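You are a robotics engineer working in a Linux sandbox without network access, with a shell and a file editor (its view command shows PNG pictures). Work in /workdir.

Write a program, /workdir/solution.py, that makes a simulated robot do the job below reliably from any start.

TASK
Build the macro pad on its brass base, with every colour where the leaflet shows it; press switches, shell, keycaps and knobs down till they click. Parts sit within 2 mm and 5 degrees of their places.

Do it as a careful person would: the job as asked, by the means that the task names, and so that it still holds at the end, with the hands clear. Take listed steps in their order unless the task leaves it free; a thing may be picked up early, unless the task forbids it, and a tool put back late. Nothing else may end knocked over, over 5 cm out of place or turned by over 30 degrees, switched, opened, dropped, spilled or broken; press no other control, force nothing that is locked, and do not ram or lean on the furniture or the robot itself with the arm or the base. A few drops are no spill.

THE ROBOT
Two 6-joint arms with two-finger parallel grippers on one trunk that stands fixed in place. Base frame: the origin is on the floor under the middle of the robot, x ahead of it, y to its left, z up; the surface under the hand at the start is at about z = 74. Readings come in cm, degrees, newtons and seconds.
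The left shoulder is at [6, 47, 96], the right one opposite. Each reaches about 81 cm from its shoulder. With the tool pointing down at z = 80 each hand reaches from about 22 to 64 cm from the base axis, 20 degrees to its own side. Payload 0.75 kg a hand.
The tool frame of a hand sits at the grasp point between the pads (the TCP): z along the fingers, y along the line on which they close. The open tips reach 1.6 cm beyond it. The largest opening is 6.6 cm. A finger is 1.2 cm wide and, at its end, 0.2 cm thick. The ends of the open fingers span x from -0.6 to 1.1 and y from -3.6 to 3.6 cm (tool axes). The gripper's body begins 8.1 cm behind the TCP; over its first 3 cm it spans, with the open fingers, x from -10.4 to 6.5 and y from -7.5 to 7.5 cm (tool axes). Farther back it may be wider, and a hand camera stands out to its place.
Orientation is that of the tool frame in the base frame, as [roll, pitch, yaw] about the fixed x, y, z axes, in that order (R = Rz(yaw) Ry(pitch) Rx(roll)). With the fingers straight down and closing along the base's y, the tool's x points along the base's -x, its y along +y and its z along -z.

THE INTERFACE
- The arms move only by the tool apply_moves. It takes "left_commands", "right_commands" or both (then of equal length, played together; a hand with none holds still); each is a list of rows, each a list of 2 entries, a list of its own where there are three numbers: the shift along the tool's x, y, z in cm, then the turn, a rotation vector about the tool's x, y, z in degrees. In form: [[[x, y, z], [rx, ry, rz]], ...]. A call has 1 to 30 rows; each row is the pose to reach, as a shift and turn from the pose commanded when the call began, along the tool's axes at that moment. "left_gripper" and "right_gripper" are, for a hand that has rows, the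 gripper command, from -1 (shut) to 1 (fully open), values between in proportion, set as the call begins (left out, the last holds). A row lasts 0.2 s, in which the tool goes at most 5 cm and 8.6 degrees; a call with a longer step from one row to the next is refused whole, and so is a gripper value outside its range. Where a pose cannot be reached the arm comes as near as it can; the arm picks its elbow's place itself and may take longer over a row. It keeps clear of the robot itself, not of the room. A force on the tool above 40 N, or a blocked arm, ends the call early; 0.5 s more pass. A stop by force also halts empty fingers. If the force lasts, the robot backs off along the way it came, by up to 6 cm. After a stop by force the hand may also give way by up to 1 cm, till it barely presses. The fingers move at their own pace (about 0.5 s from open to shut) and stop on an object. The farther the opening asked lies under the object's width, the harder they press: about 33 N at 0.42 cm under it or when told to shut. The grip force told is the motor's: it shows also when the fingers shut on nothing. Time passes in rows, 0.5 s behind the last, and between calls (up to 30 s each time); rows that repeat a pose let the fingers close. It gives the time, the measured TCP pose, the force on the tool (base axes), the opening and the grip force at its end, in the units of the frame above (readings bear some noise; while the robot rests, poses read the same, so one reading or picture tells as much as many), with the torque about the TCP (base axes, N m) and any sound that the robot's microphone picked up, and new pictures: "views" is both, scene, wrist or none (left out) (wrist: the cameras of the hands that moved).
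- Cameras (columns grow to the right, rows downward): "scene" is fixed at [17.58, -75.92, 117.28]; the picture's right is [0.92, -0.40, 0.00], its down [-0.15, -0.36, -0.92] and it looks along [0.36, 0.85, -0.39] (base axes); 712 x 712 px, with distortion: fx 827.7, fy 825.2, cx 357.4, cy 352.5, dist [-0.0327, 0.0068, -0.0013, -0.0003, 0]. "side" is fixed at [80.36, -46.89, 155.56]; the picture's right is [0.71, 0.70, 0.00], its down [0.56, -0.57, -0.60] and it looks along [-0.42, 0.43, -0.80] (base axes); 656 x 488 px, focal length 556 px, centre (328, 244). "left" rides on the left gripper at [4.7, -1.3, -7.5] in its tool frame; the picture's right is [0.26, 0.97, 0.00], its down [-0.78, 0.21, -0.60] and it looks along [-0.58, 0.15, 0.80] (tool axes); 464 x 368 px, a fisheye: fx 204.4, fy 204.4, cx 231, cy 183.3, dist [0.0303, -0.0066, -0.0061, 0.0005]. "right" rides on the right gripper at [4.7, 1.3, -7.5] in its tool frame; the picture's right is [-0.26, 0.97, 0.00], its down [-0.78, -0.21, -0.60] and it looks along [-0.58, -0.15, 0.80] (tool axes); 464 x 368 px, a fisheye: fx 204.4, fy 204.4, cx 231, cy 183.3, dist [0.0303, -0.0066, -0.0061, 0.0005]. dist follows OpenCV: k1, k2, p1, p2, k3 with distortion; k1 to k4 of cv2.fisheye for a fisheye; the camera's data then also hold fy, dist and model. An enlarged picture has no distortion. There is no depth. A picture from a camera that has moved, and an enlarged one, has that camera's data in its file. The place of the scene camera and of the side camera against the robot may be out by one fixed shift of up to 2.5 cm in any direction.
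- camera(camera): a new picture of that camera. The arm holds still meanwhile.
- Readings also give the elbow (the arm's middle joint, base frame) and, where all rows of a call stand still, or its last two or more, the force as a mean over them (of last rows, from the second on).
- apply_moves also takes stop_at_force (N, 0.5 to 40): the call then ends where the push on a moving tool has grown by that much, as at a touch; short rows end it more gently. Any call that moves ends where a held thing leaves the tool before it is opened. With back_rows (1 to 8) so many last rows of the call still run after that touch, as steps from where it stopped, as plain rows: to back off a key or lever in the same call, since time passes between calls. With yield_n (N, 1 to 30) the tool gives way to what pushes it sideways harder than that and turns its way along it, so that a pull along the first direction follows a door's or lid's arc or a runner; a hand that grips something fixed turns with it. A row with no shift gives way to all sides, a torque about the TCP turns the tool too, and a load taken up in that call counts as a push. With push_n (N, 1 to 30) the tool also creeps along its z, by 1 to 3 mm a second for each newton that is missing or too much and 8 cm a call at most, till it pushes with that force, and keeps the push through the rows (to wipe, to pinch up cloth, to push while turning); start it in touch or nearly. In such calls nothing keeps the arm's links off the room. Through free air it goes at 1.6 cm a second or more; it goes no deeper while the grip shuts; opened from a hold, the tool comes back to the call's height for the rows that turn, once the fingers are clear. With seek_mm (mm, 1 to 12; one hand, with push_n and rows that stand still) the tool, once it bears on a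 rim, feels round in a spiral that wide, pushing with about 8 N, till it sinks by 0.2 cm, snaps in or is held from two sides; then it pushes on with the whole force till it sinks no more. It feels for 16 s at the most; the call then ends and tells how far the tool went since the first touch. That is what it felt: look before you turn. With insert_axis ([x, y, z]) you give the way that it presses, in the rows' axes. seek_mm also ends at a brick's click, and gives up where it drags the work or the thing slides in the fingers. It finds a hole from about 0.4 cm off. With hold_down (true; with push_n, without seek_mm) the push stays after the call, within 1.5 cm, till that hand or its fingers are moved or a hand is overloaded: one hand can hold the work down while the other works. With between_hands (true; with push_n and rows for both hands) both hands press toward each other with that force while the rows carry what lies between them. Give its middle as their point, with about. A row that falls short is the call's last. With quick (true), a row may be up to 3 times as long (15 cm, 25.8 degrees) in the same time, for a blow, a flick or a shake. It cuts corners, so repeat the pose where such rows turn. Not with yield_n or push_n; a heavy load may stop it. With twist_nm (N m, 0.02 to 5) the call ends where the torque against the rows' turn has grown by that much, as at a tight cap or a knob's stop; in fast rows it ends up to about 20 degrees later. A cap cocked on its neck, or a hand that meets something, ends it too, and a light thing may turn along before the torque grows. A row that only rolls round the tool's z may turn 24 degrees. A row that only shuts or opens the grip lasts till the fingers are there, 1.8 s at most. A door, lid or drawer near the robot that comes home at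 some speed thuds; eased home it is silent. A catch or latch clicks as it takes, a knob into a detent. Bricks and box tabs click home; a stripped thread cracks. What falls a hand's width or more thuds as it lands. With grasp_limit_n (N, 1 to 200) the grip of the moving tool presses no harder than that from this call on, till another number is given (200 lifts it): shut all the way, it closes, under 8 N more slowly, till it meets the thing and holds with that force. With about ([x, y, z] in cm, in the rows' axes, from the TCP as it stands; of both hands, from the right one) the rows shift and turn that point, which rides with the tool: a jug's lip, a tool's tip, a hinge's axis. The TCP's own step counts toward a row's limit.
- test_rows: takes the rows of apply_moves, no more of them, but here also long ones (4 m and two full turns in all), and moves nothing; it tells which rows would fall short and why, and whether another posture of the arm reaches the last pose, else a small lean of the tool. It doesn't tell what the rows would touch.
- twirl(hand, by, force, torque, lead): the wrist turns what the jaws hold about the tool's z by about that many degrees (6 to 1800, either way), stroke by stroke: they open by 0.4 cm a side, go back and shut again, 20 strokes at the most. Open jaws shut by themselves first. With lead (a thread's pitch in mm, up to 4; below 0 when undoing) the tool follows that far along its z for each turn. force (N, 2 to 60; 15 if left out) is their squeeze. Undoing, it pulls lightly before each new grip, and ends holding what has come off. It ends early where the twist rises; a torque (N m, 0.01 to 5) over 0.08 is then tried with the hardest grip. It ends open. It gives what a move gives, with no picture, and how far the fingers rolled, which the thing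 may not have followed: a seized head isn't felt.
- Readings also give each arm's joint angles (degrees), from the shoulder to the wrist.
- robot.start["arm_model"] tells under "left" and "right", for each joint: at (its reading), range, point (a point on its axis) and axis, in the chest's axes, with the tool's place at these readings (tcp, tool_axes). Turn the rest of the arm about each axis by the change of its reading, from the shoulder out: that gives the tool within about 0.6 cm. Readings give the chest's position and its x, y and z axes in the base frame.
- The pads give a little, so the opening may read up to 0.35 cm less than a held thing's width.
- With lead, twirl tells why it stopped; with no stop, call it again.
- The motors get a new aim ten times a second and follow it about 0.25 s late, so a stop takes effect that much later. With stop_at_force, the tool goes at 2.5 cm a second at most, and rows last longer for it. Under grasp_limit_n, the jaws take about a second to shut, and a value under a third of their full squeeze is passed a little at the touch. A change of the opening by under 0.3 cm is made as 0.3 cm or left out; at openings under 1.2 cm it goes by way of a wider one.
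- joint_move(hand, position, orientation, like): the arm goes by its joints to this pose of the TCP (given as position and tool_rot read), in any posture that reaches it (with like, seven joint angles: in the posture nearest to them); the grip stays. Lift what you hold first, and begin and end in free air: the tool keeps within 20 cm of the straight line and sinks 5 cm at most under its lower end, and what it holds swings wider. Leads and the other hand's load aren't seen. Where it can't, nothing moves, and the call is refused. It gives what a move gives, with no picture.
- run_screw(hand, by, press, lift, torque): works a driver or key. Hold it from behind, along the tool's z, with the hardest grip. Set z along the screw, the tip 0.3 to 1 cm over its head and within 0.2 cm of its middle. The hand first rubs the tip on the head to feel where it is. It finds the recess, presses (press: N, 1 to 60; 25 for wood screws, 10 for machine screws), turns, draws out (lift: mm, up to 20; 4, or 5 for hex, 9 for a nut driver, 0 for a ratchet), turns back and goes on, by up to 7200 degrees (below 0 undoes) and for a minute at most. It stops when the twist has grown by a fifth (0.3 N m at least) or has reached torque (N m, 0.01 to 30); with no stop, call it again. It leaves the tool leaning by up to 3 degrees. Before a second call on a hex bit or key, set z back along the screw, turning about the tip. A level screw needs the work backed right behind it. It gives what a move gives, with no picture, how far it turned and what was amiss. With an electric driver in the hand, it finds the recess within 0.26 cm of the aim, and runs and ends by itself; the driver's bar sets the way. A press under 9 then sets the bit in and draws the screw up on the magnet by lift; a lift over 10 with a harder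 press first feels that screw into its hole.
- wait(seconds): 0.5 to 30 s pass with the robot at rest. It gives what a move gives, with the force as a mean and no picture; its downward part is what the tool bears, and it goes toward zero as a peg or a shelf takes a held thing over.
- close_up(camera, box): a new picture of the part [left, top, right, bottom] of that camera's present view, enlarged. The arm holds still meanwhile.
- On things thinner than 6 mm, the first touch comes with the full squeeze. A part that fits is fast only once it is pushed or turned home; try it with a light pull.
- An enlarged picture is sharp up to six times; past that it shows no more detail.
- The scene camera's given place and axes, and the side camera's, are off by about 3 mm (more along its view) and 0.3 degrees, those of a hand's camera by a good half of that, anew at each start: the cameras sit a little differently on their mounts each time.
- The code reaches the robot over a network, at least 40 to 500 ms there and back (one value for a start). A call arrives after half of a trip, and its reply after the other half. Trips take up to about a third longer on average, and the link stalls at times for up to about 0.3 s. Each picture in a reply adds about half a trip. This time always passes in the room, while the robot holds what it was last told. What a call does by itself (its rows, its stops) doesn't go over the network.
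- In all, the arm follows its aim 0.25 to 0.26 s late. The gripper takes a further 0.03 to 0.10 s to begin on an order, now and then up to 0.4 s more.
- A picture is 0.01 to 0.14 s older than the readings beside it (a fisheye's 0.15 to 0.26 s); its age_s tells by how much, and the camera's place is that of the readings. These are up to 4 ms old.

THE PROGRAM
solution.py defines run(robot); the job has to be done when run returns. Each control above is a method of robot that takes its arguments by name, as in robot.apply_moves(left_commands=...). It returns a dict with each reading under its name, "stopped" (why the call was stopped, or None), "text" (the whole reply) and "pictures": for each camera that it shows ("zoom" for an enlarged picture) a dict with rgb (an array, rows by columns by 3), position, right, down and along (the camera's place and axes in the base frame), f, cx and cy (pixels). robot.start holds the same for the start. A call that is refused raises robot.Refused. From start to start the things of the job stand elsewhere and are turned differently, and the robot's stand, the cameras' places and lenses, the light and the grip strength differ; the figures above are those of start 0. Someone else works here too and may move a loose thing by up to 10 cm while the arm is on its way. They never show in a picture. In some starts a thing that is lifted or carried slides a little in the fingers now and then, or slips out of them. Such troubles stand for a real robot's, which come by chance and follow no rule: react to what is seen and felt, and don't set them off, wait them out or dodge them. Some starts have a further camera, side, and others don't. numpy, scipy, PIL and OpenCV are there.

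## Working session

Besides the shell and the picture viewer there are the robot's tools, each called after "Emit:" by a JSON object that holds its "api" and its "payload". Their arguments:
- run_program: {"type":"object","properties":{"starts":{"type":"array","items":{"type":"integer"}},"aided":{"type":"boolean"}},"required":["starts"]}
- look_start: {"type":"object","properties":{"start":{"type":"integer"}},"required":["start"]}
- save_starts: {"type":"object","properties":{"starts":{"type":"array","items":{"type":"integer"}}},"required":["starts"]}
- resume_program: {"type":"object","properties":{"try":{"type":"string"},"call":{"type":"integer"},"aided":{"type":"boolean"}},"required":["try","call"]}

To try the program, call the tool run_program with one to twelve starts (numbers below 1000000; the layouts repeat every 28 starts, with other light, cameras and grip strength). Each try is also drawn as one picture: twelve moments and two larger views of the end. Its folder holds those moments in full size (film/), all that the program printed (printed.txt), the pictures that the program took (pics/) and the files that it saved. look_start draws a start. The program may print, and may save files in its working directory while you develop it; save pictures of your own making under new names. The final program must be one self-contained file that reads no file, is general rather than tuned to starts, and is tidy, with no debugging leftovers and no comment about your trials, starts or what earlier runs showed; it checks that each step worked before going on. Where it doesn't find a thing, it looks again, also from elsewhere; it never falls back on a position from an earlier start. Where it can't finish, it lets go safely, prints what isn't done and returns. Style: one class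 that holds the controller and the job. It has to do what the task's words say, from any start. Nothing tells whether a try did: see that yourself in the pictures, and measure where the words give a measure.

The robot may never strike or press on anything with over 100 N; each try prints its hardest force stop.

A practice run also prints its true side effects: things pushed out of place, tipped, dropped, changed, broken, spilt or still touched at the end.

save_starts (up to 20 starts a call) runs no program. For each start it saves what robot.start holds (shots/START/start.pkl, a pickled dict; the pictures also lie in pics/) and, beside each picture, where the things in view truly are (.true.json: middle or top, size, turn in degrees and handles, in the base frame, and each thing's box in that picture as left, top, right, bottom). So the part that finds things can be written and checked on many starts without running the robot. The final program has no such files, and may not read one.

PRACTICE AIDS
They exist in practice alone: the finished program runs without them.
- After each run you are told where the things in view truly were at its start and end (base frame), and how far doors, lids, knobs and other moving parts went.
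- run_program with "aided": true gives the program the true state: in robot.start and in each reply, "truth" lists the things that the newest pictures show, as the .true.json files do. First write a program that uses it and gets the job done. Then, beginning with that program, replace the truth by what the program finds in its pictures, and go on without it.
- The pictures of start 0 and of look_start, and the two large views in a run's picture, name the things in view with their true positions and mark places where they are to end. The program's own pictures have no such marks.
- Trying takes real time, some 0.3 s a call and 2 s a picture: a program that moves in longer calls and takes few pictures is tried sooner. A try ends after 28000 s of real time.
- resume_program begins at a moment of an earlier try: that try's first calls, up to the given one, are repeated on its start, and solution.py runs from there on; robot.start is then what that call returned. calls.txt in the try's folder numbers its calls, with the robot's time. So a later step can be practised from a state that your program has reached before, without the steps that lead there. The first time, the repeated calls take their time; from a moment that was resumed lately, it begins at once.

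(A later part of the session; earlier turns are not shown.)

View /workdir/tmp/m334.png

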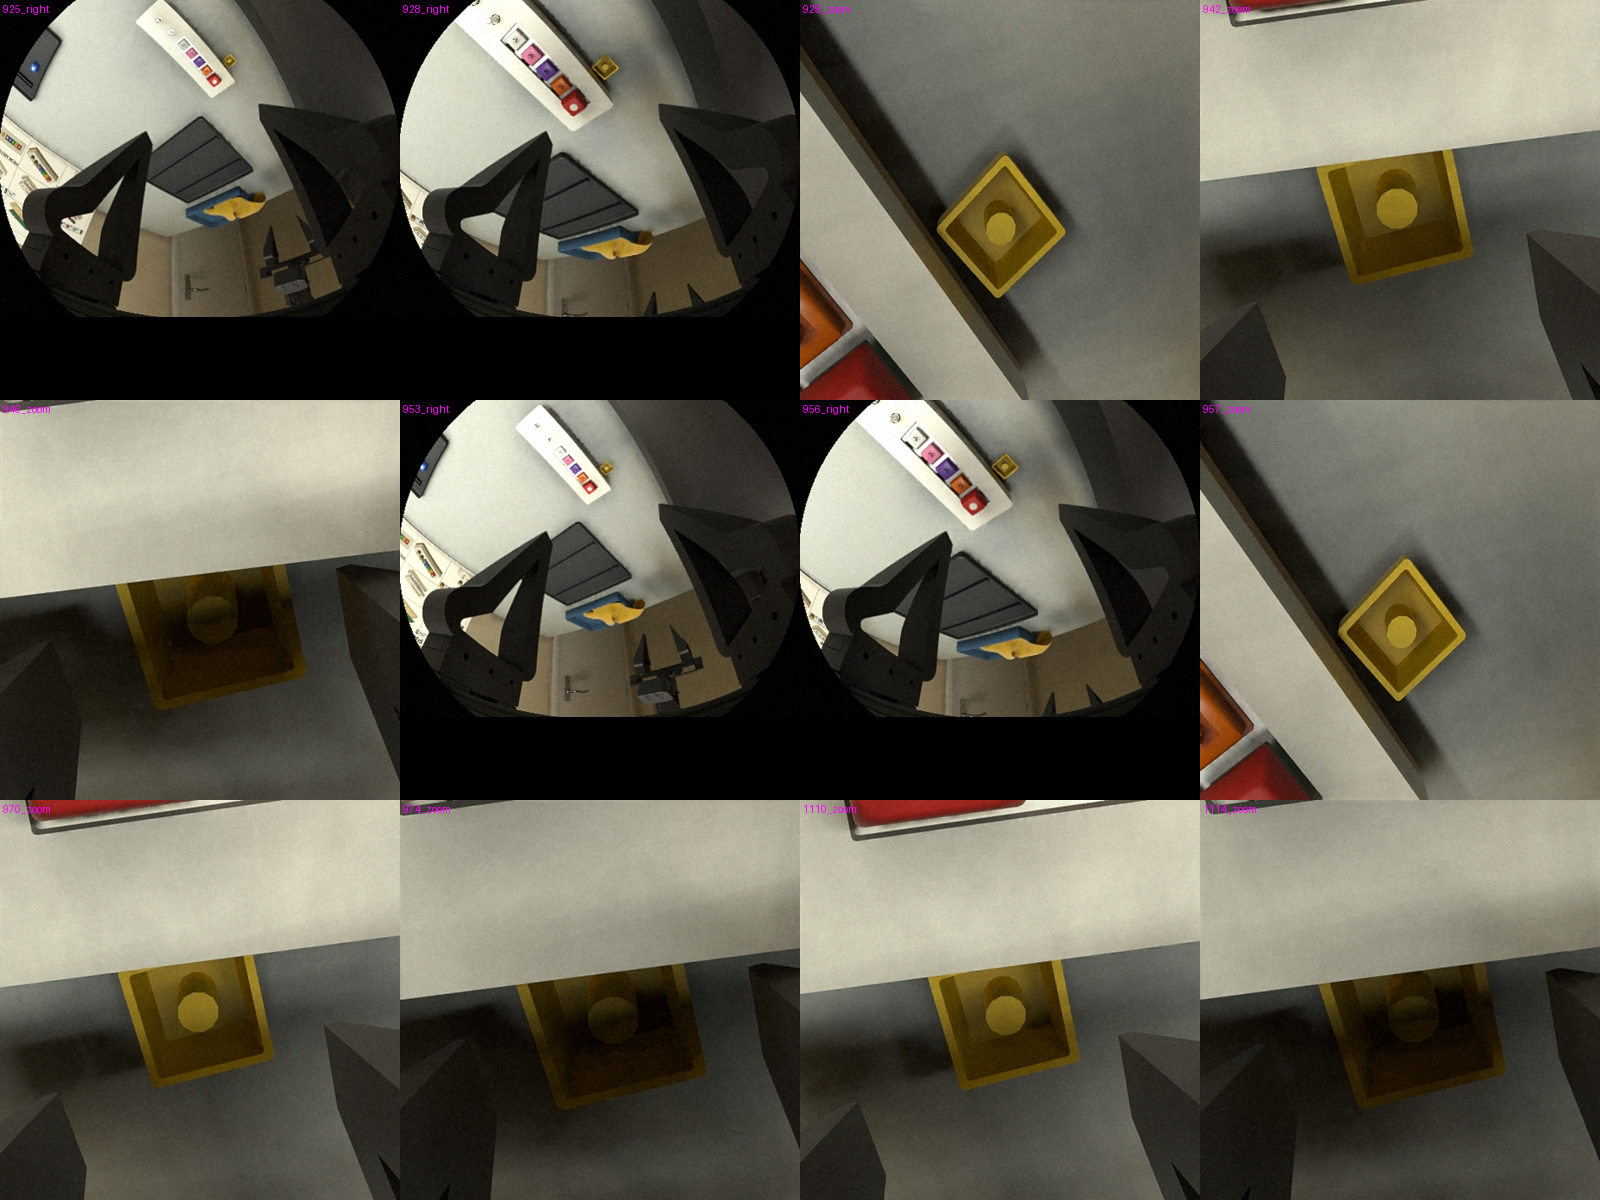

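```bash
cd /workdir && sed -n 1349,1398p solution.py; sed -n 1760,1888p solution.py; sed -n 488,556p solution.py
```

```text
    def room(self, points, thing):
        """About how far points keep off the table, and off all known things but one."""
        around = [each for each in (self.pad, *self.trays, *self.lying()) if each.known and each is not thing]
        gaps = [clearance(each.form, apply(inv(each.pose), points)) for each in around]
        return min([points[:, 2].min() - TABLE] + gaps)

    def examine(self, hand, part, sighting):
        """Tries a small part on all its sides against a sighting. Notes its place, unless that is some other part's."""
        eye, others = (self.where(hand) @ hand.mount)[:3, 3], self.in_the_way(hand)
        ray = apply(sighting, (0, 0, part.face)) - eye
        middles = [eye + ray / ray[2] * (TABLE + height - eye[2]) for height in np.arange(5.5, 0.5, -0.2)]
        middle = next((p for p in middles if self.room(p - [(0, 0, 0.6)], part) < 0), middles[-1])
        views = self.close_ups(hand, part.form, frame(middle - (0, 0, part.top / 2)), others, 1.2)
        spins = (0, 30, 60) if part.kind == "switch" and covers(self.pad, middle) else (0,)
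        guess = relabelled(part, fit_anyhow(views, part, middle, ray, others, spins).pose)
        found = self.match(hand, part, views, [guess], doubt_of(0.2, 3), others)
        crown = apply(found.pose, [(0, 0, part.top / 2)]) + (0, 0, 0.6)
        sure = found.ok and found.score > max(part.good + 0.1, SURE - 0.06 * np.hypot(*TONES[part.colour][:2]))
        if not sure or not shown(hand.eye, crown, [(self.pad.form, self.pad.pose)])[1].all():
            return
        fitted = [(each, self.pad.pose @ each.place) for each in self.things if each.small and each not in self.parts]
        for rival, pose in fitted + [(each, each.pose) for each in self.lying() if each.small]:
            if apart(pose[:3, 3], middle) < 1.8:
                centre = middle - ray / ray[2] * (middle[2] - pose[2, 3] - rival.top / 2)
                guess = frame((*centre[:2], pose[2, 3]), turn_of(pose))
                other = self.match(hand, rival, views, [guess], doubt_of(0.3, 3), others)
                if other.ok and other.score > SURE and 1.5 * other.evidence > found.evidence:
                    return
        for mistaken in self.lying_at(found.pose, True):
            mistaken.known = False
        self.suppose(part, found.pose, 5, 30)
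        self.learn(hand, part, found)
        part.known = True

    def track_down(self, hand, part, near):
        """Looks for a small part however it lies, going close to each spot of its colour, in the light or in shade."""
        visited = []
        for view, middle in self.look_around(hand, near):
            others = self.in_the_way(hand)
            spots = [(np.array([*pose[:2, 3], TABLE]), shaded) for shaded in (False, True)
                     for _, pose in sightings(view, part, middle, hand.white, others, shaded, 4 - 2 * shaded)]
            for spot, shaded in spots:
                close = all(apart(spot, p) > 1.5 for p in visited) and self.look_out(hand, spot, 18)
                if close:
                    visited.append(spot)
                    for _, sighting in sightings(close, part, spot, hand.white, self.in_the_way(hand), shaded, 2, 2.5):
                        self.examine(hand, part, sighting)
                        if part.known:
                            return

            raise Trouble(f"the {part.name} doesn't lie in its place")

    def assemble(self, part):
        """Puts a part in its place on the pad, and presses it till it clicks if it is one that does."""
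        hand = self.hand_for(part)
        if not part.clicked and (hand.held or not self.lies_ready(hand, part)):
            hand = hand if hand.held or part.small else self.assign(part)
            self.lay(hand, part)
        if part.button and not part.clicked:
            self.tap(hand, part)
        if part.button and not part.clicked:
            raise Trouble(f"the {part.name} hasn't clicked")
        self.pad.form = shape(self.pad.form, moved(part.form, part.place))
        if not part.small:
            self.pad.colour, self.pad.face = part.colour, part.seat + part.face
        self.pad.top = max(self.pad.top, part.seat + part.top)
        self.parts.remove(part)
        part.known = False

    def secure(self):
        """Presses the fitted parts anew till all that popped loose have clicked back. A keycap presses its switch."""
        for part in self.things:
            if self.popped and part.clicked and part.kind != "switch":
                hand = self.hand_for(part)
                self.ready_pad(hand)
                self.park(self.other(hand))
                self.copy_error(self.at_pad, hand)
                self.travel(hand, self.over(part, (0, 0, self.pad.top - part.seat + 2)), opening=OPEN)
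                self.insist(hand, self.pad)
                self.tap(hand, part)

    # ------------------------------------------------------------ the whole job

    def put_down(self, hand):
        """Lays the held part back where it was taken from, or else on the bare table."""
        part = hand.held
        goal = None if part.source is None else self.corrected(hand, part.source @ inv(hand.grip))
        part.source = None
        if goal is None or not self.reaches(hand, shifted(goal, apply(self.bearing(hand, goal[:3, 3]), (-1, 0, 0)))):
            goal = self.landing(hand)
        self.travel(hand, shifted(goal, (0, 0, 2.5)))
        self.align(hand, goal, 0.8, 0.05, 0.3)
        self.lower(hand, goal, 0, 0.2)
        self.let_go(hand)
        part.known = False

    def recover(self, keep=False):
        """Gets both hands into free air after a mishap. A part that is still held is kept or laid back."""
        for hand in self.hands:
            thing = hand.held
            if thing and (thing.clicked or not thing.rest or hand.opening < hand.hold.width - 0.4):
                self.let_go(hand)
                thing.known = False
            elif self.where(hand)[2, 3] < TRAVEL - 1:
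                self.relax(hand)
                if not thing:
                    self.fingers(hand, min(hand.opening + 1, OPEN))
            self.lift(hand)
            if hand.adrift:
                self.jump(hand, self.where(hand))
            if hand.held and not keep:
                self.put_down(hand)

    def persist(self, step, *arguments):
        """Tries a step till it works, with a fresh grip on every other try. Tells whether it did."""
        for attempt in range(TRIES):
            try:
                if attempt:
                    self.recover(keep=attempt % 2 == 1)
                step(*arguments)
                return True
            except Exception as trouble:
                print(f"Try {attempt + 1}: {trouble}.")
            if self.misses >= SEARCHES:
                break
        self.misses = 0
        if step != self.recover:
            self.persist(self.recover)
        return False

    def wake(self):
        """Brings each hand to its own side, the one that is farther over first."""
        for hand in sorted(self.hands, key=lambda hand: -hand.side * hand.tool[1, 3]):
            self.jump(hand, self.parking(hand))
            self.find_fingers(hand)

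    def survey(self):
        self.find(self.left, self.pad)
        for hand, tray in zip(self.hands, self.trays):
            parts = [part for part in self.parts if self.hand_for(part) is hand]
            self.search(hand, parts + [tray], self.pad.pose[:3, 3] + (3, 26 * hand.side, 0))
            tray.home = tray.pose

    def put_back(self, thing):
        """Sees to it that the pad or a tray stands where it was found."""
        def astray():
            off = inv(thing.home) @ thing.pose
            return np.hypot(*off[:2, 3]) > 2.5 or abs(yaw_of(off)) > 15

        if thing.home is None:
            return
        thing.known &= thing is self.pad
        self.find(self.hand_for(thing), thing)
        if astray() and thing is self.pad:
            self.move_pad(thing.home)
        elif astray():
            self.haul(thing, thing.home)
        if astray():
            raise Trouble(f"the {thing.name} isn't back in its place")

    def run(self):
        going = self.persist(self.wake) and self.persist(self.survey)
        while going and self.parts:
            going = self.persist(self.assemble, self.parts[0])
        undone = [f"fitting the {part.name}" for part in self.parts]
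        undone += [f"putting the {tray.name} back" for tray in self.trays if not self.persist(self.put_back, tray)]
        for _ in range(2):
            self.persist(self.secure)
            back = self.persist(self.put_back, self.pad)
            if not self.popped:
                break
        undone += ["putting the pad back"] * (not back) + ["pressing back a part that popped loose"] * (self.popped > 0)
        for hand in self.hands:
            self.persist(self.park, hand)
        print("Not done: " + ", ".join(undone) + "." if undone else "The macro pad is built.")


def run(robot):
    PadBuilder(robot).run()
        pool = tries[np.argsort(-score)[:max(4, 40 - 6 * level)]]
        blur, size = max(1.0, blur * 0.7), size * 0.85
    return root @ pool[0]


def fit(views, form, pose, doubt, others=(), seed=0):
    """Pose of a shape that best lays its edges on those in the views.

    `doubt` is the covariance of the first guess, as a shift and turn in the shape's
    own frame. Gives the pose, its covariance, the share of the edge points that
    found an edge (`score`), and how many more did than would by chance (`evidence`).
    """
    rng, guess = np.random.default_rng(seed), pose
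    root = np.linalg.cholesky(doubt)
    belief = np.linalg.inv(doubt)
    for narrow in (1.0, 0.3, 0.1, 0.0, 0.0):
        seen = [(v, seen_edges(v, form, pose, others)) for v in views]
        seen = [(v, s) for v, s in seen if len(s.rows)]
        if sum(len(s.rows) for _, s in seen) < 12:
            return SimpleNamespace(pose=guess, doubt=doubt, score=0.0, evidence=0.0)
        spreads = [narrow * np.median(np.linalg.norm(s.move @ root, axis=1)) for _, s in seen]
        if 0 < narrow < 1 and max(spreads) < 1.5:
            continue
        for k, (view, points) in enumerate(seen):
            while spreads[k] > 20 and len(points.rows) > 30:
                view, spreads[k] = halved(view), spreads[k] / 2
                points = seen_edges(view, form, pose, others)
            seen[k] = view, points
        seen = [(v, s) for v, s in seen if len(s.rows)]
        move = np.vstack([s.move for _, s in seen])
        weight = np.concatenate([s.weight for _, s in seen])
        back = inv(pose) @ guess
        mean = np.r_[back[:3, 3], turn_of(back)]
        reach = int(np.clip(3 * max(spreads) + 4, 4, 64))
        peaks = [edge_peaks(v, s, reach, 9 if reach > 20 else 4) for v, s in seen]
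        place, strength = (np.vstack(p) for p in zip(*peaks))
        change = np.zeros(6)
        if narrow:
            few = slice(None, None, 1 + len(move) // 300)
            change = best_shift(move[few], weight[few], place[few], strength[few], root * narrow, rng)
        for blur in (1.5, 1.2, 1.0, 0.8, 0.8, 0.8):
            miss = place - (move @ change)[:, None]
            like = strength * np.exp(-0.5 * (miss / blur) ** 2)
            share = like / (like.sum(1, keepdims=True) + 0.15)
            pull = share.sum(1) * weight * min(1.0, 60 / weight.sum()) / 0.7 ** 2
            aim = (share * place).sum(1) / (share.sum(1) + 1e-9)
            info = belief + (move.T * pull) @ move
            change = np.linalg.solve(info, belief @ mean + move.T @ (pull * aim))
        pose = pose @ frame(change[:3], change[3:])
    found = (strength * np.exp(-0.5 * ((place - (move @ change)[:, None]) / 1.2) ** 2)).max(1)
    return SimpleNamespace(pose=pose, doubt=np.linalg.inv(info), score=found @ weight / weight.sum(),
                           evidence=(found - 0.25) @ weight)


def fit_anyhow(views, thing, middle, ray, others, spins):
    """The best fit of a small thing at any tilt and yaw and some spins, with its middle near a point of a ray."""
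    doubt = doubt_of(0.25, 6)
    doubt[:3, :3] += 0.3 * np.outer(unit(ray), unit(ray))
    fits = []
    for tilt in np.linspace(0, 180, 8):
        for yaw in range(0, 360 if tilt % 180 else thing.period or 1, 18):
            for spin in spins:
                turned = frame(middle, (0, 0, yaw)) @ frame(turn=(0, tilt, 0))
                pose = turned @ frame((0, 0, -thing.top / 2), (0, 0, spin))
                own = lever(inv(pose) @ frame(middle))
                fits.append(fit(views, thing.form, pose, own @ doubt @ own.T, others))
    return max(fits, key=lambda found: found.evidence)
```

```bash
cd /workdir && ls dev tmp/*.py src; cat build.sh; cat dev/hook.py; cat tmp/full.py; cat tmp/stage.py; cat tmp/e6.py
```

```text
tmp/40_old.py
tmp/a1.py
tmp/a2.py
tmp/a3.py
tmp/a4.py
tmp/a5.py
tmp/a6.py
tmp/br.py
tmp/cf.py
tmp/cfg.py
tmp/dr.py
tmp/drop.py
tmp/e1.py
tmp/e10.py
tmp/e11.py
tmp/e12.py
tmp/e13.py
tmp/e14.py
tmp/e15.py
tmp/e16.py
tmp/e17.py
tmp/e2.py
tmp/e3.py
tmp/e4.py
tmp/e5.py
tmp/e6.py
tmp/e7.py
tmp/e8.py
tmp/e9.py
tmp/ed.py
tmp/eg.py
tmp/fm.py
tmp/fo.py
tmp/fs.py
tmp/full.py
tmp/g1.py
tmp/gr.py
tmp/h1.py
tmp/hue.py
tmp/in2.py
tmp/ins.py
tmp/j.py
tmp/j2.py
tmp/jl.py
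tmp/k1.py
tmp/k2.py
tmp/k3.py
tmp/k4.py
tmp/lay.py
tmp/lib7.py
tmp/m1.py
tmp/m2.py
tmp/m3.py
tmp/m4.py
tmp/m5.py
tmp/m6.py
tmp/m7.py
tmp/m8.py
tmp/meas.py
tmp/mg.py
tmp/mv.py
tmp/ortho.py
tmp/ov.py
tmp/ovc.py
tmp/probe.py
tmp/pv.py
tmp/r1.py
tmp/r2.py
tmp/r3.py
tmp/r4.py
tmp/r5.py
tmp/r6.py
tmp/r7.py
tmp/r8.py
tmp/r9.py
tmp/s1.py
tmp/sat.py
tmp/sat2.py
tmp/sc.py
tmp/sl.py
tmp/stage.py
tmp/sw.py
tmp/t1.py
tmp/t10.py
tmp/t11.py
tmp/t2.py
tmp/t20.py
tmp/t21.py
tmp/t22.py
tmp/t23.py
tmp/t24.py
tmp/t3.py
tmp/t4.py
tmp/t5.py
tmp/t6.py
tmp/t7.py
tmp/t8.py
tmp/t9.py
tmp/tab.py
tmp/w1.py
tmp/x1.py

dev:
ctl0.py
fr.py
hook.py
lg.py
lib0.py
rf.py
tumble.py
v.py

src:
00_head.py
10_geometry.py
20_parts.py
30_vision.py
35_arm.py
40_builder.py
50_run.py
#!/bin/bash
# build.sh [extra files] -> solution.py
cd /workdir; for f in src/[0-4]*.py; do cat $f | sed -e :a -e '/^\n*$/{$d;N;ba' -e '}'; echo; echo; done > solution.py; cat "$@" >> solution.py; python3 -m py_compile solution.py


import pickle, time, traceback
np.set_printoptions(precision=2,suppress=True,linewidth=220)
LOG=open('log.txt','w',buffering=1)
def say(*a): print(*a,file=LOG)
def draw(v,items,others=(),k=1):
    im=cv2.resize(v.rgb[...,::-1],None,fx=k,fy=k,interpolation=cv2.INTER_CUBIC)
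    for i,(form,pose) in enumerate(items):
        s=seen_edges(v,form,pose,list(others)+[it for j,it in enumerate(items) if j!=i],4.0)
        for p in s.pixels: cv2.circle(im,tuple(np.round(((p+.5)*k-.5)*16).astype(int)),14,[(0,0,255),(255,0,255),(255,255,0)][i%3],-1,cv2.LINE_AA,4)
    return im
def p6(T): return np.r_[T[:3,3],turn_of(T@frame(turn=(0,0,-yaw_of(T))))[:2],yaw_of(T)]
class Dev(PadBuilder):
    def __init__(s,robot):
        s.n=0; s.truth={}; s.shots=0; s.t=0; s.log=[]; s.pics=0; s.depth=0; s.ctx=[]
        super().__init__(robot); s.note(robot.start)
    def note(s,r):
        held=[h.held.name for h in s.hands if h.held]
        for t in r.get('truth') or []:
            o=s.truth.get(t['name']); s.truth[t['name']]=t
            if o and 'size' in t and np.linalg.norm(np.subtract(o['centre'],t['centre']))>.45 and not any(all(w in t['name'].split() for w in n.split()) for n in held):
                say('   MOVED',s.n,t['name'],o['centre'],o['yaw'],'->',t['centre'],t['yaw'],'tilt',t['tilt'],t['foot_top_z'])
        s.t=r.get('t',s.t)
    def call(s,control,**k):
        s.n+=1; r=super().call(control,**k); s.note(r)
        if 'left_position' in r:
            for h in s.hands: h.force=np.array(r[h.name+'_ft_force'])
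            s.log.append((s.n,control,[(x.joints,x.force,x.tool,x.command) for x in s.hands]))
        for line in r['text'].split('\n'):
            if line.startswith('heard'): say('   SOUND',s.n,line[:200])
        if r.get('stopped'): say('   STOPPED',s.n,r['stopped'])
        return r
    def trd(s,name):
        for k,t in s.truth.items():
            if all(w in k.split() for w in name.split()): return t
    def true(s,name):
        t=s.trd(name); return frame((*t['centre'][:2],t['foot_top_z'][0]),(0,0,t['yaw'])) if t else None
    def err(s,thing):
        t=s.trd(thing.name)
        if not t: return ''
        return f"err {(p6(thing.pose)-p6(s.true(thing.name)))[[0,1,2,5]]} tilt {tilt_of(thing.pose):.1f}/{t['tilt']}"
    def picture(s,hand,box=None):
        v=super().picture(hand,box); s.pics+=1; v.index=s.pics; return v
    def match(s,hand,thing,views,guesses,doubt,others,*a):
        pose=guesses[0]; t=time.process_time(); f=super().match(hand,thing,views,guesses,doubt,others,*a); s.shots+=1; t=time.process_time()-t
        if views:
            ims=[cv2.resize(draw(v,[(thing.form,f.pose)],others),(464,464)) for v in views]; cv2.imwrite(f'v{s.shots:03d}_m.jpg',np.hstack(ims),[cv2.IMWRITE_JPEG_QUALITY,85])
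            pickle.dump(dict(views=[{k:x for k,x in vars(v).items() if k not in('rgb','slopes')} for v in views],form=thing.form if thing.kind=='base' else None,pose=pose,doubt=doubt,others=[p for _,p in others],opening=hand.opening,held=hand.held and hand.held.name,white=hand.white,found=f,name=thing.name,ctx=s.ctx[-1],true=s.trd(thing.name)),open(f'f{s.shots:03d}.pkl','wb'))
        say('  '*s.depth+f'[{s.n}] v{s.shots} {s.ctx[-1]} {thing.name}',p6(f.pose),'d',gap(pose,f.pose),f'{f.score:.2f} e{f.evidence:.0f} {t:.1f}s','' if f.ok else 'NO'); return f
    def lower(s,hand,goal,*a,**k):
        n=s.n; z=super().lower(hand,goal,*a,**k); say('  '*s.depth+f'[{s.n}] lower {s.n-n} {a}',gap(goal,s.where(hand)),hand.force,hand.opening); return z
    def bear(s,hand,force):
        z=hand.tool[2,3]; super().bear(hand,force); say('  '*s.depth+f'[{s.n}] bear {force} dz {hand.tool[2,3]-z:.2f}',hand.force,hand.opening)
    def keep(s,tag):
        d={k:v for k,v in vars(s).items() if k not in('robot','log')}
        for x in s.hands: x.eye.slopes=None
        pickle.dump(d,open(f'state_{s.n}.pkl','wb')); say(f'== {tag}: call {s.n} t {s.t:.0f}')
def traced(name,loud):
    inner=getattr(PadBuilder,name)
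    def f(s,*a,**k):
        thing=next((x for x in a if hasattr(x,'kind')),None)
        if name in('assemble','put_back'): s.keep(name+' '+thing.name)
        if loud: say('  '*s.depth+f'[{s.n}] > {name}',*[x.name for x in a if hasattr(x,'name')],*[x for x in a if isinstance(x,np.ndarray) and x.ndim==1],*[f'hold {p6(x.grip@frame(TIP)@inv(DOWN))} cost {x.cost:.2f}' for x in a if hasattr(x,'cost')])
        s.depth+=loud; s.ctx.append(name)
        try: r=inner(s,*a,**k)
        except Exception as e:
            if not getattr(e,'told',0): e.told=1; say('  '*s.depth+f'[{s.n}] TROUBLE in {name}: {e}','' if type(e) is Trouble else traceback.format_exc())
            raise
        finally: s.depth-=loud; s.ctx.pop()
        if name in('confirm','measure') and r: say('  '*s.depth+'   ',s.err(thing),'hand',a[0].error)
        if name=='seize': say('  '*s.depth+'    grip',a[0].opening,a[0].force)
        if name=='sits':
            A,B=s.true('base'),s.true(thing.name)
            say('  '*s.depth+'    SITS',r,*([p6(inv(A@thing.place)@B)[[0,1,2,5]],s.trd(thing.name)['tilt']] if A is not None and B is not None else []))
        return r
    setattr(Dev,name,f)
for n in 'assemble put_back retrace fetch track_down look_out seize drag haul insert tap recover let_go stir put_down lies_ready ready_pad'.split():
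    if hasattr(PadBuilder,n): traced(n,1)
for n in 'examine confirm measure measure_grip sits pick search'.split(): traced(n,0)
def resumed(robot,path):
    b=Dev.__new__(Dev); vars(b).update(pickle.load(open('/workdir/runs/'+path+'.pkl','rb'))); b.robot=robot; b.log=[]; b.pics=0; b.mating=None; b.popped=b.misses=0; [vars(h).setdefault('berth',1.0) for h in b.hands]; b.read(robot.start)
    for t,new in zip(b.things,things_of_the_job()):
        for k,v in vars(new).items():
            if not hasattr(t,k) or (t is not b.pad and (k in KINDS[t.kind] or k in('form','place'))): setattr(t,k,v)
    return b
def guarded(b,f):
    try: f()
    except Exception: say(traceback.format_exc()); print(traceback.format_exc()[-300:])
    finally: say('END',b.n,'t',b.t,'pics',b.pics,'cpu',time.process_time()); pickle.dump(b.log,open('joints.pkl','wb'))
def run(robot):
    b=Dev(robot); guarded(b,b.run)
class Staged(BaseException): pass
class Stage(Dev):
    """practice only: lets go of parts round the pad, to rehearse the recovery"""
    def plan(s,large,small):
        s.rng=np.random.default_rng(int(abs(s.left.tool[:3,3]).sum()*1000))
        s.due={p.name:int(s.rng.random()<small) if p.small else large for p in s.parts}
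    def insert(s,hand,part):
        if not s.due[part.name]: return super().insert(hand,part)
        s.due[part.name]-=1; r=s.rng
        if part.small: off=frame((*r.uniform(-1,1,2)*r.choice([.6,2.5]),part.entry+r.uniform(.5,2.3)))
        else: off=frame((r.normal()*1.5,r.uniform(-.5,5.5),r.uniform(2.5,3.7)),(0,0,r.normal()*4))
        s.park(s.other(hand)); s.copy_error(s.at_pad,hand)
        goal=s.pad.pose@part.place@off@inv(hand.grip)
        if not s.reaches(hand,goal): return super().insert(hand,part)
        s.travel(hand,goal)
        say(f'[{s.n}] LETGO {part.name}',p6(off))
        s.fingers(hand,hand.hold.width+.6); s.fingers(hand,0); hand.adrift=True
        raise Staged
    def persist(s,step,*a):
        while True:
            try: return super().persist(step,*a)
            except Staged:
                super().persist(s.recover)
def run(robot):
    b=Stage(robot); b.plan(0,.4); guarded(b,b.run)
def run(robot):
    Dev.popped=0
    b=resumed(robot,'053_start280/state_1010')
    def f():
        pad=b.pad; pad.squeeze=20
        for p in ((49,0),(53,3),(48,-4),(49,1)):
            for goal in (frame((*p,74),(0,0,-90)),WORKPLACE):
                b.move_pad(goal); print('drag',p6(inv(goal)@pad.pose)[[0,1,5]],b.popped,b.trd('cream shell')['yaw'])
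    guarded(b,f)
```

```bash
cd /workdir && sed -n 300,352p solution.py; sed -n 556,650p solution.py; sed -n 722,850p solution.py; cat runs/069_start338/printed.txt; sed -n 860,900p runs/069_start334/calls.txt | awk '{printf "%s:%s:%s | ", $1,$2,$4} END {print ""}'
```

```text
    rims += [block((-hx, hx), (s * hy, s * (hy - 0.3)), (0, 1.4)) for s in (1, -1)]
    return shape(slab(0, 1.4, hx, hy, 0.6, step=0.3, hides=False), block((-hx, hx), (-hy, hy), (0, 0.4)), *rims, *rails)


# Each colour as the logarithms of red and blue over green, and of its brightness over the table's.
TONES = {"teal": (-0.83, 0.01, -0.3), "orange": (0.53, -0.59, 0), "purple": (0.37, 0.68, -0.2), "pink": (0.43, 0.21, 0),
         "white": (0, 0, 0.05), "red": (0.68, 0, 0), "yellow": (0.09, -0.79, 0.1), "green": (-0.53, -0.35, -0.2),
         "blue": (-0.24, 0.46, 0), "grey": (0, 0.03, -0.2), "gold": (0.13, -0.42, -0.1), "silver": (0, 0, -0.1),
         "brass": (0.24, -0.77, -0.15), "cream": (0.03, -0.03, 0.15), "black": (0, 0, -0.9)}

# half: half its length and width; corner: their radius; face: height of the outline that shows from above;
# rest: how high above the table it usually lies; period: the turn after which it looks the same;
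# good: the least score that a fit of its shape must have; tips: height of the fingertips that hold it;
# squeeze: their force; seat: its height on the base; entry: how far above that it starts to mate;
# free: how near to its seat it must slide unforced; button: where a fingertip presses it till it clicks.
KINDS = {name: dict(zip("half corner face rest period good tips squeeze seat entry free button".split(), row))
         for name, *row in [
    ("base", (9.1, 2.6), 0.45, 1.0, 0.0, 360, 0.38, 0.5, 20, 0.0, 0.0, 0.0, None),
    ("case tray", (11.75, 12.75), 0.6, 1.2, 0.0, 180, 0.47, 0.75, 200, 0.0, 0.0, 0.0, None),
    ("key tray", (11.75, 8.75), 0.6, 1.2, 0.0, 180, 0.55, 0.75, 200, 0.0, 0.0, 0.0, None),
    ("board", (8.6, 2.1), 0.3, 0.2, 1.2, 360, 0.55, -0.3, 200, 1.5, 0.9, 0.25, None),
    ("plate", (8.6, 2.1), 0.3, 0.5, 1.2, 360, 0.6, 0.05, 200, 1.66, 0.85, 0.2, None),
    ("switch", (0.78, 0.78), 0.1, 0.7, 1.2, 90, 0.3, 0.38, 30, 1.66, 0.8, 0.3, (0, 0, 1.52)),
    ("shell", (9.1, 2.6), 0.45, 1.5, 1.2, 360, 0.6, 0.65, 200, 1.1, 2.1, 0.45, (0, -1.8, 1.6)),
    ("keycap", (0.9, 0.9), 0.1, 0.5, 0.4, 90, 0.5, 0.22, 20, 2.76, 0.7, 0.25, (0, 0, 1.17)),
    ("knob", (0.95, 0.95), 0.95, 1.0, 0.4, 0, 0.42, 0.55, 200, 2.88, 1.0, 0.3, (0, 0, 1.5))]}

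# Where else the fingertips can hold a large part that has no room beside it, and the width that they grip there:
# the board by an encoder, the plate and the shell between an opening and their side.
RIBS = {"board": [((SHAFTS[0], 0, 0.35), 1.16)],
        "plate": [((SLOTS[3], side * 1.405, 0.1), 1.39) for side in (-1, 1)],
        "shell": [((0, side * 1.81, 0.9), 1.58) for side in (-1, 1)]}


def things_of_the_job():
    """The base, the two trays, and then the parts in the leaflet's order, each at its place along the base."""
    switches = zip(("teal", "orange", "purple", "pink", "white"), SLOTS)
    keycaps = zip(("red", "yellow", "green", "blue", "grey"), SLOTS)
    rails = [slab(0.4, 1.2, 0.275, 11.8, 0.01, (x, 0), step=0.3, foot=0) for x in (-5, 5)]
    rows = [("brass", "base", base_shape(), 0),
            ("black", "case tray", tray_shape(11.75, 12.75, *rails), 0),
            ("black", "key tray", tray_shape(11.75, 8.75, block((-9.9, 9.9), (4.4, 5.6), (0, 1.2))), 0),
            ("green", "board", board_shape(), 0), ("silver", "plate", plate_shape(), 0),
            *[(colour, "switch", switch_shape(), x) for colour, x in switches], ("cream", "shell", shell_shape(), 0),
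            *[(colour, "keycap", keycap_shape(colour), x) for colour, x in keycaps],
            *[(colour, "knob", knob_shape(), x) for colour, x in zip(("gold", "silver"), SHAFTS)]]
    return [SimpleNamespace(name=f"{colour} {kind}", colour=colour, kind=kind, form=form, pose=None, known=False,
                            small=KINDS[kind]["half"][0] < 2, top=form.edges[:, 2].max(), home=None, clicked=False,
                            hand=None, source=None, snags=[], place=frame((x, 0, KINDS[kind]["seat"])), **KINDS[kind])
            for colour, kind, form, x in rows]


# ---------------------------------------------------------------- pictures

def tone_of(rgb):
    light = np.log(rgb.astype(np.float32) + 12)
    return np.stack([light[..., 0] - light[..., 1], light[..., 2] - light[..., 1], light.max(-1)], -1)


def likeness(tone, colour, shaded):
    """How nearly tones, measured against the table's, match a colour (0 to 1). It may be deeper, or lie in shade."""
    want = np.array(TONES[colour])
    depth = np.clip(tone[..., :2] @ want[:2] / (want[:2] @ want[:2] + 0.02), 1, 1.5)[..., None]
    hue = ((tone[..., :2] - depth * want[:2]) ** 2).sum(-1) / (0.13 + 0.25 * np.hypot(*want[:2])) ** 2
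    lighter = tone[..., 2] - want[2]
    return np.exp(-0.5 * (hue + (lighter / np.where(shaded & (lighter < 0), 1.0, 0.45)) ** 2))


def shown(view, points, others):
    """Pixels of points in the room, and which of them the view shows."""
    pixels = project(view, apply(inv(view.T), points))
    seen = in_picture(view, pixels, 2)
    for form, pose in others:
        seen[seen] = ~hidden(form, apply(inv(pose), view.T[:3, 3]), apply(inv(pose), points[seen]))
    return pixels, seen


def level_grid(middle, reach, cell):
    steps = np.arange(-int(reach / cell), int(reach / cell) + 1) * cell
    return np.stack(np.meshgrid(steps, steps, [0]), -1)[:, :, 0] + middle


def table_tone(view, middle, others):
    """Tone of the bare table round a point: most of what lies there is grey, and the table is the lighter part."""
    pixels, seen = shown(view, level_grid(middle, 22, 0.5), others)
    tone = tone_of(sample(view.rgb, pixels)[seen])
    return np.r_[np.median(tone[:, :2], 0), np.percentile(tone[:, 2], 75)]


def sightings(view, thing, middle, white, others, shaded=False, most=4, within=18):
    """Scores and level poses of the likeliest places of a thing round a point of the table, by outline and colour."""
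    size = np.hypot(*thing.half)
    cell = np.clip(size / 35, 0.13, 0.35)
    grid = level_grid(middle + (0, 0, thing.rest + thing.face), within + size, cell)
    pixels, seen = shown(view, grid, others)
    plan = sample(cv2.GaussianBlur(view.rgb.astype(np.float32), (0, 0), 0.3 + 2 * cell), pixels)
    seen = cv2.erode(seen.astype(np.float32), np.ones((5, 5)))
    gx, gy = (cv2.Sobel(np.sqrt(plan + 6), cv2.CV_32F, *d, ksize=3) / 8 for d in ((1, 0), (0, 1)))
    power = (gx ** 2 + gy ** 2).mean(2) + 0.25 ** 2
    layers = [seen * layer for layer in ((gx ** 2 - gy ** 2).mean(2) / power, (2 * gx * gy).mean(2) / power,
                                         likeness(tone_of(plan) - white, thing.colour, shaded))]
    rim = drawn(outline(0, *thing.half, thing.corner), cell / 2).edges
    reach = int(size / cell) + 3
    best, yaws = np.zeros(seen.shape), np.zeros(seen.shape)
    for yaw in np.arange(0, min(max(thing.period, 1), 180), np.degrees(2 * cell / size)):
        turn = frame(turn=(0, 0, yaw))
        cells = np.round(apply(turn, rim[:, :3])[:, :2] / cell).astype(np.int32) + reach
        twice = 2 * (np.arctan2(rim[:, 4], rim[:, 3]) + np.radians(yaw + 90))
        masks = np.zeros((3, 2 * reach + 1, 2 * reach + 1), np.float32)
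        np.add.at(masks[0], (cells[:, 1], cells[:, 0]), np.cos(twice) / len(rim))
        np.add.at(masks[1], (cells[:, 1], cells[:, 0]), np.sin(twice) / len(rim))
        cv2.fillConvexPoly(masks[2], cv2.convexHull(cells), 1)
        masks[2] /= masks[2].sum()
        across, aslant, colour = (cv2.filter2D(layer.astype(np.float32), -1, mask, borderType=cv2.BORDER_CONSTANT)
                                  for layer, mask in zip(layers, masks))
        blob = (colour - cv2.GaussianBlur(colour, (0, 0), 2 * size / cell)).clip(0) * thing.small
        score = (cv2.GaussianBlur(across + aslant, (0, 0), 0.7) + 0.5 * blob) * colour
        yaws[score > best] = yaw
        best = np.maximum(best, score)
    found = []
    while len(found) < most and best.max() > max([0.1] + [score / 2.5 for score, _ in found]):
        k = np.unravel_index(best.argmax(), best.shape)
        found.append((best[k], frame(grid[k] - (0, 0, thing.face), (0, 0, yaws[k]))))
        best[np.linalg.norm(grid - grid[k], axis=2) < 1.5 * min(thing.half)] = 0
    return found


def colour_seen(views, thing, pose, white, others, colours):
    """Which of some colours a thing has, judged where it doesn't glare."""
    pixels = []
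    for view in views:
        mask = np.zeros(view.rgb.shape[:2], np.uint8)
        rim = seen_edges(view, thing.form, pose, others).pixels
        if len(rim) > 2:
            cv2.fillConvexPoly(mask, cv2.convexHull(rim.astype(np.int32)), 1)
            pixels.append(view.rgb[cv2.erode(mask, np.ones((7, 7))) > 0])
    pixels = np.vstack(pixels)
    weight = np.where(pixels.max(1) < 235, 1, 0.05)
    hue = (weight @ tone_of(pixels) / (weight.sum() + 1e-9) - white)[:2]
    return min(colours, key=lambda colour: np.linalg.norm(hue - 0.8 * np.array(TONES[colour][:2])))


# ---------------------------------------------------------------- arms

JOINTS = [0, 1, 3, 4, 5, 6]
DOWN = frame(turn=(180, 0, 0))



TABLE = 74.0
TRAVEL = TABLE + 8.5
WORKPLACE = frame((28.4, -2.5, TABLE), (0, 0, -90))         # both hands reach the pad here, pointing down
LOOKOUTS = [(x, y) for x in (30, 43, 55) for y in (-6, 10, 25, 40)]     # of the left hand; the right one mirrors them
TIP = np.array([0.385, 0.0, 1.52])                          # middle of the fingertips in the tool frame
OPEN = 6.6
WRIST = 20.0                                                # how far the wrist lies behind the tool
REACH = 57.3                                                # farthest that a wrist works from its shoulder
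TIPPINGS = [(0, 0, 0), (20, 0, 0), (-20, 0, 0), (0, 20, 0), (0, -20, 0)]
LEANS = (-30, -15, 0, 20, 45)                               # as far as the gripper's body stays off the table
UPRIGHT = 45                                                # a part that is tilted by more has tumbled
SURE = 0.47                                                 # the least score of a fit that finds a thing anew
TRIES, SEARCHES = 8, 3
AIM = frame((0.035, -0.04, 0))                              # a small part slides away from the shoulder on a rim
BODY = [(x, y, -6.9) for x in np.linspace(-10.4, 6.5, 7) for y in np.linspace(-7.5, 7.5, 6)]    # of the gripper

# A joint comes to rest this far (degrees) behind its command: the middle and half the width of its friction band.
LAG = np.array([-0.06, -1.15, -0.3, 0.0, 0.0, 0.0])
BAND = np.array([0.11, 1.25, 0.3, 0.15, 0.27, 0.2])
SAG = np.array([0, 0.028, 0, 0, 0, 0])                      # more for each centimetre that the arm stretches out
SHAKE = np.array([0.4, 0, 0, 0.8, 1.0, 0.8])
STIR = np.array([[0.55, 0, 0, 0, 0, 0], [0, 0, 0, 0, 1.2, 0]])
STIFFNESS = np.array([4.3, 4.3, 4.3, 2.1, 2.1, 2.1])        # N m per degree
SHOULDER, ELBOW, BEND, SPIN = 1, 2, 4, 5
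PRECISION = np.array([0.015, 0.015, 0.2, 0.7, 0.7, 0.3])    # how nearly a fine step should meet its pose

Trouble = RuntimeError


def grasp(tips, turn, lean=0):
    """Tool pose with the fingertips at a point, the camera's side at a yaw, and the wrist leaning to that side."""
    return frame(tips, (0, 0, turn)) @ frame(turn=(0, lean, 0)) @ DOWN @ frame(-TIP)


def tipped(thing, pose, turn):
    """A pose turned about the thing's middle."""
    middle = frame((0, 0, thing.top / 2))
    return pose @ middle @ frame(turn=turn) @ inv(middle)


def propped(part, pose, roll, eye):
    """A level pose rolled about its length, and moved toward an eye till the part's lower edge is on the table."""
    ray, height = pose[:3, 3] - eye, TABLE + part.half[1] * abs(np.sin(np.radians(roll)))
    return shifted(pose, ray / ray[2] * max(height - pose[2, 3], 0)) @ frame(turn=(roll, 0, 0))


def relabelled(part, pose):
    """A pose in which a part looks the same, with its x axis uppermost, or along the pad's if it stands upright."""
    spin = np.degrees(np.arctan2(pose[2, 1], pose[2, 0])) if tilt_of(pose) > 10 else yaw_of(WORKPLACE) - yaw_of(pose)
    return pose @ frame(turn=(0, 0, part.period * np.round(spin / part.period) if part.period else spin))


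def better(fit_a, fit_b, factor):
    return fit_a.ok and fit_a.score > fit_b.score + 0.02 and (fit_a.evidence > factor * fit_b.evidence or not fit_b.ok)


def stance(thing, grip):
    """The pose that a thing takes in a grip: the fingers turn a small one flat to their faces."""
    slope = np.degrees(np.arcsin((thing.pose @ grip)[2, 1]))
    return tipped(thing, thing.pose, -thing.small * slope * unit(np.cross(grip[:3, 1], thing.pose[2, :3])))


def covers(thing, places, margin=0.0):
    """Whether places lie within a margin of a thing's outline, seen from above."""
    if thing.pose is None:
        return np.False_
    return (np.abs(apply(inv(levelled(thing.pose, 0)), places)[..., :2]) < np.add(thing.half, margin)).all(-1)


class PadBuilder:
    """Drags the base to where both hands reach it, builds the pad there, and puts pad and trays back.

    One Kalman filter holds the places of all things and the error of each hand's readings. As that error
    changes with posture, the filter also remembers what it was when the working hand last stood over the pad.
    """

    def __init__(self, robot):
        self.robot = robot
        self.left, self.right = self.hands = [self.new_hand(name) for name in ("left", "right")]
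        self.things = things_of_the_job()
        self.pad, self.case_tray, self.key_tray, *self.parts = self.things
        self.trays = self.case_tray, self.key_tray
        self.at_pad = SimpleNamespace(hand=None, error=np.zeros(6), looked=None)
        for k, item in enumerate([*self.hands, self.at_pad, *self.things]):
            item.block = slice(6 * k, 6 * k + 6)
        self.doubt = np.kron(np.eye(3 + len(self.things)), doubt_of(0.5, 3))
        self.mating = None
        self.popped = self.misses = 0
        self.read(robot.start)

    # ------------------------------------------------------------ readings and frames

    def new_hand(self, name):
        start = self.robot.start
        tool, eye = tool_of(start, name), view_of(start["pictures"][name])
        return SimpleNamespace(name=name, side=1 if name == "left" else -1, chain=chain_of(start, name),
                               command=tool, rest=np.zeros(6), friction=0.7, eye=eye, lens=inv(tool) @ eye.T,
                               mount=inv(tool) @ eye.T, error=np.zeros(6), looked=tool, white=None,
                               adrift=True, berth=1.0, held=None, grip=None, hold=None)

    def read(self, reply):
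        for hand in self.hands:
            hand.tool = tool_of(reply, hand.name)
            joints = np.array(reply[hand.name + "_joint angles"])[JOINTS]
            exact = backward(hand.chain, hand.tool, joints)
            hand.joints = joints if exact is None else exact
            hand.opening = reply[hand.name + "_gripper_width"]
        self.listen(" ".join(line for line in reply["text"].splitlines() if line.startswith("heard")))

    def listen(self, sounds):
        """Notes the click of the part that is being fitted, and counts parts that popped loose and owe another."""
        for sound in re.findall("snap|click|pop", sounds):
            if sound == "pop":
                self.popped += 1
            elif self.mating and self.mating.button and not self.mating.clicked:
                self.mating.clicked = True
            else:
                self.popped = max(self.popped - 1, 0)

    def call(self, control, **arguments):
        try:
            reply = getattr(self.robot, control)(**arguments)
        except self.robot.Refused as refusal:
            raise Trouble(f"{control} was refused: {refusal}") from refusal
        if "left_position" in reply:
            self.read(reply)
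        return reply

Try 1: stopped in row 11 (left hand): the held thing left the tool; the commanded pose is now the measured one.
Try 2: stopped in row 8 (left hand): the held thing left the tool; the commanded pose is now the measured one.
Try 1: stopped in row 3 (right hand): the held thing left the tool; the commanded pose is now the measured one.
Try 1: the pink switch isn't where it was.
Try 2: the pink switch is out of reach.
Try 1: the white switch isn't where it was.
Try 2: stopped in row 4 (right hand): the held thing left the tool; the commanded pose is now the measured one.
Try 1: the yellow keycap isn't where it was.
Try 1: the grey keycap isn't where it was.
Try 1: the gold knob isn't where it was.
The macro pad is built.
860:1274.7:apply_moves | 861:1276.7:apply_moves | 862:1277.5:joint_move | 863:1277.5:test_rows | 864:1280.7:apply_moves | 865:1280.8:camera | 866:1281.5:test_rows | 867:1284.1:apply_moves | 868:1284.1:camera | 869:1284.3:close_up | 870:1292.1:test_rows | 871:1292.2:test_rows | 872:1292.3:test_rows | 873:1292.3:test_rows | 874:1292.4:test_rows | 875:1292.5:test_rows | 876:1292.5:test_rows | 877:1292.6:test_rows | 878:1292.7:test_rows | 879:1292.7:test_rows | 880:1298.7:apply_moves | 881:1300.3:apply_moves | 882:1300.4:close_up | 883:1302.8:apply_moves | 884:1304.4:apply_moves | 885:1306.0:apply_moves | 886:1306.0:close_up | 887:1307.9:apply_moves | 888:1309.5:apply_moves | 889:1311.3:apply_moves | 890:1311.3:test_rows | 891:1317.3:apply_moves | 892:1317.5:camera | 893:1318.0:test_rows | 894:1320.6:apply_moves | 895:1320.7:camera | 896:1320.8:close_up | 897:1327.8:test_rows | 898:1327.9:test_rows | 899:1328.0:test_rows | 900:1328.0:test_rows | 
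```

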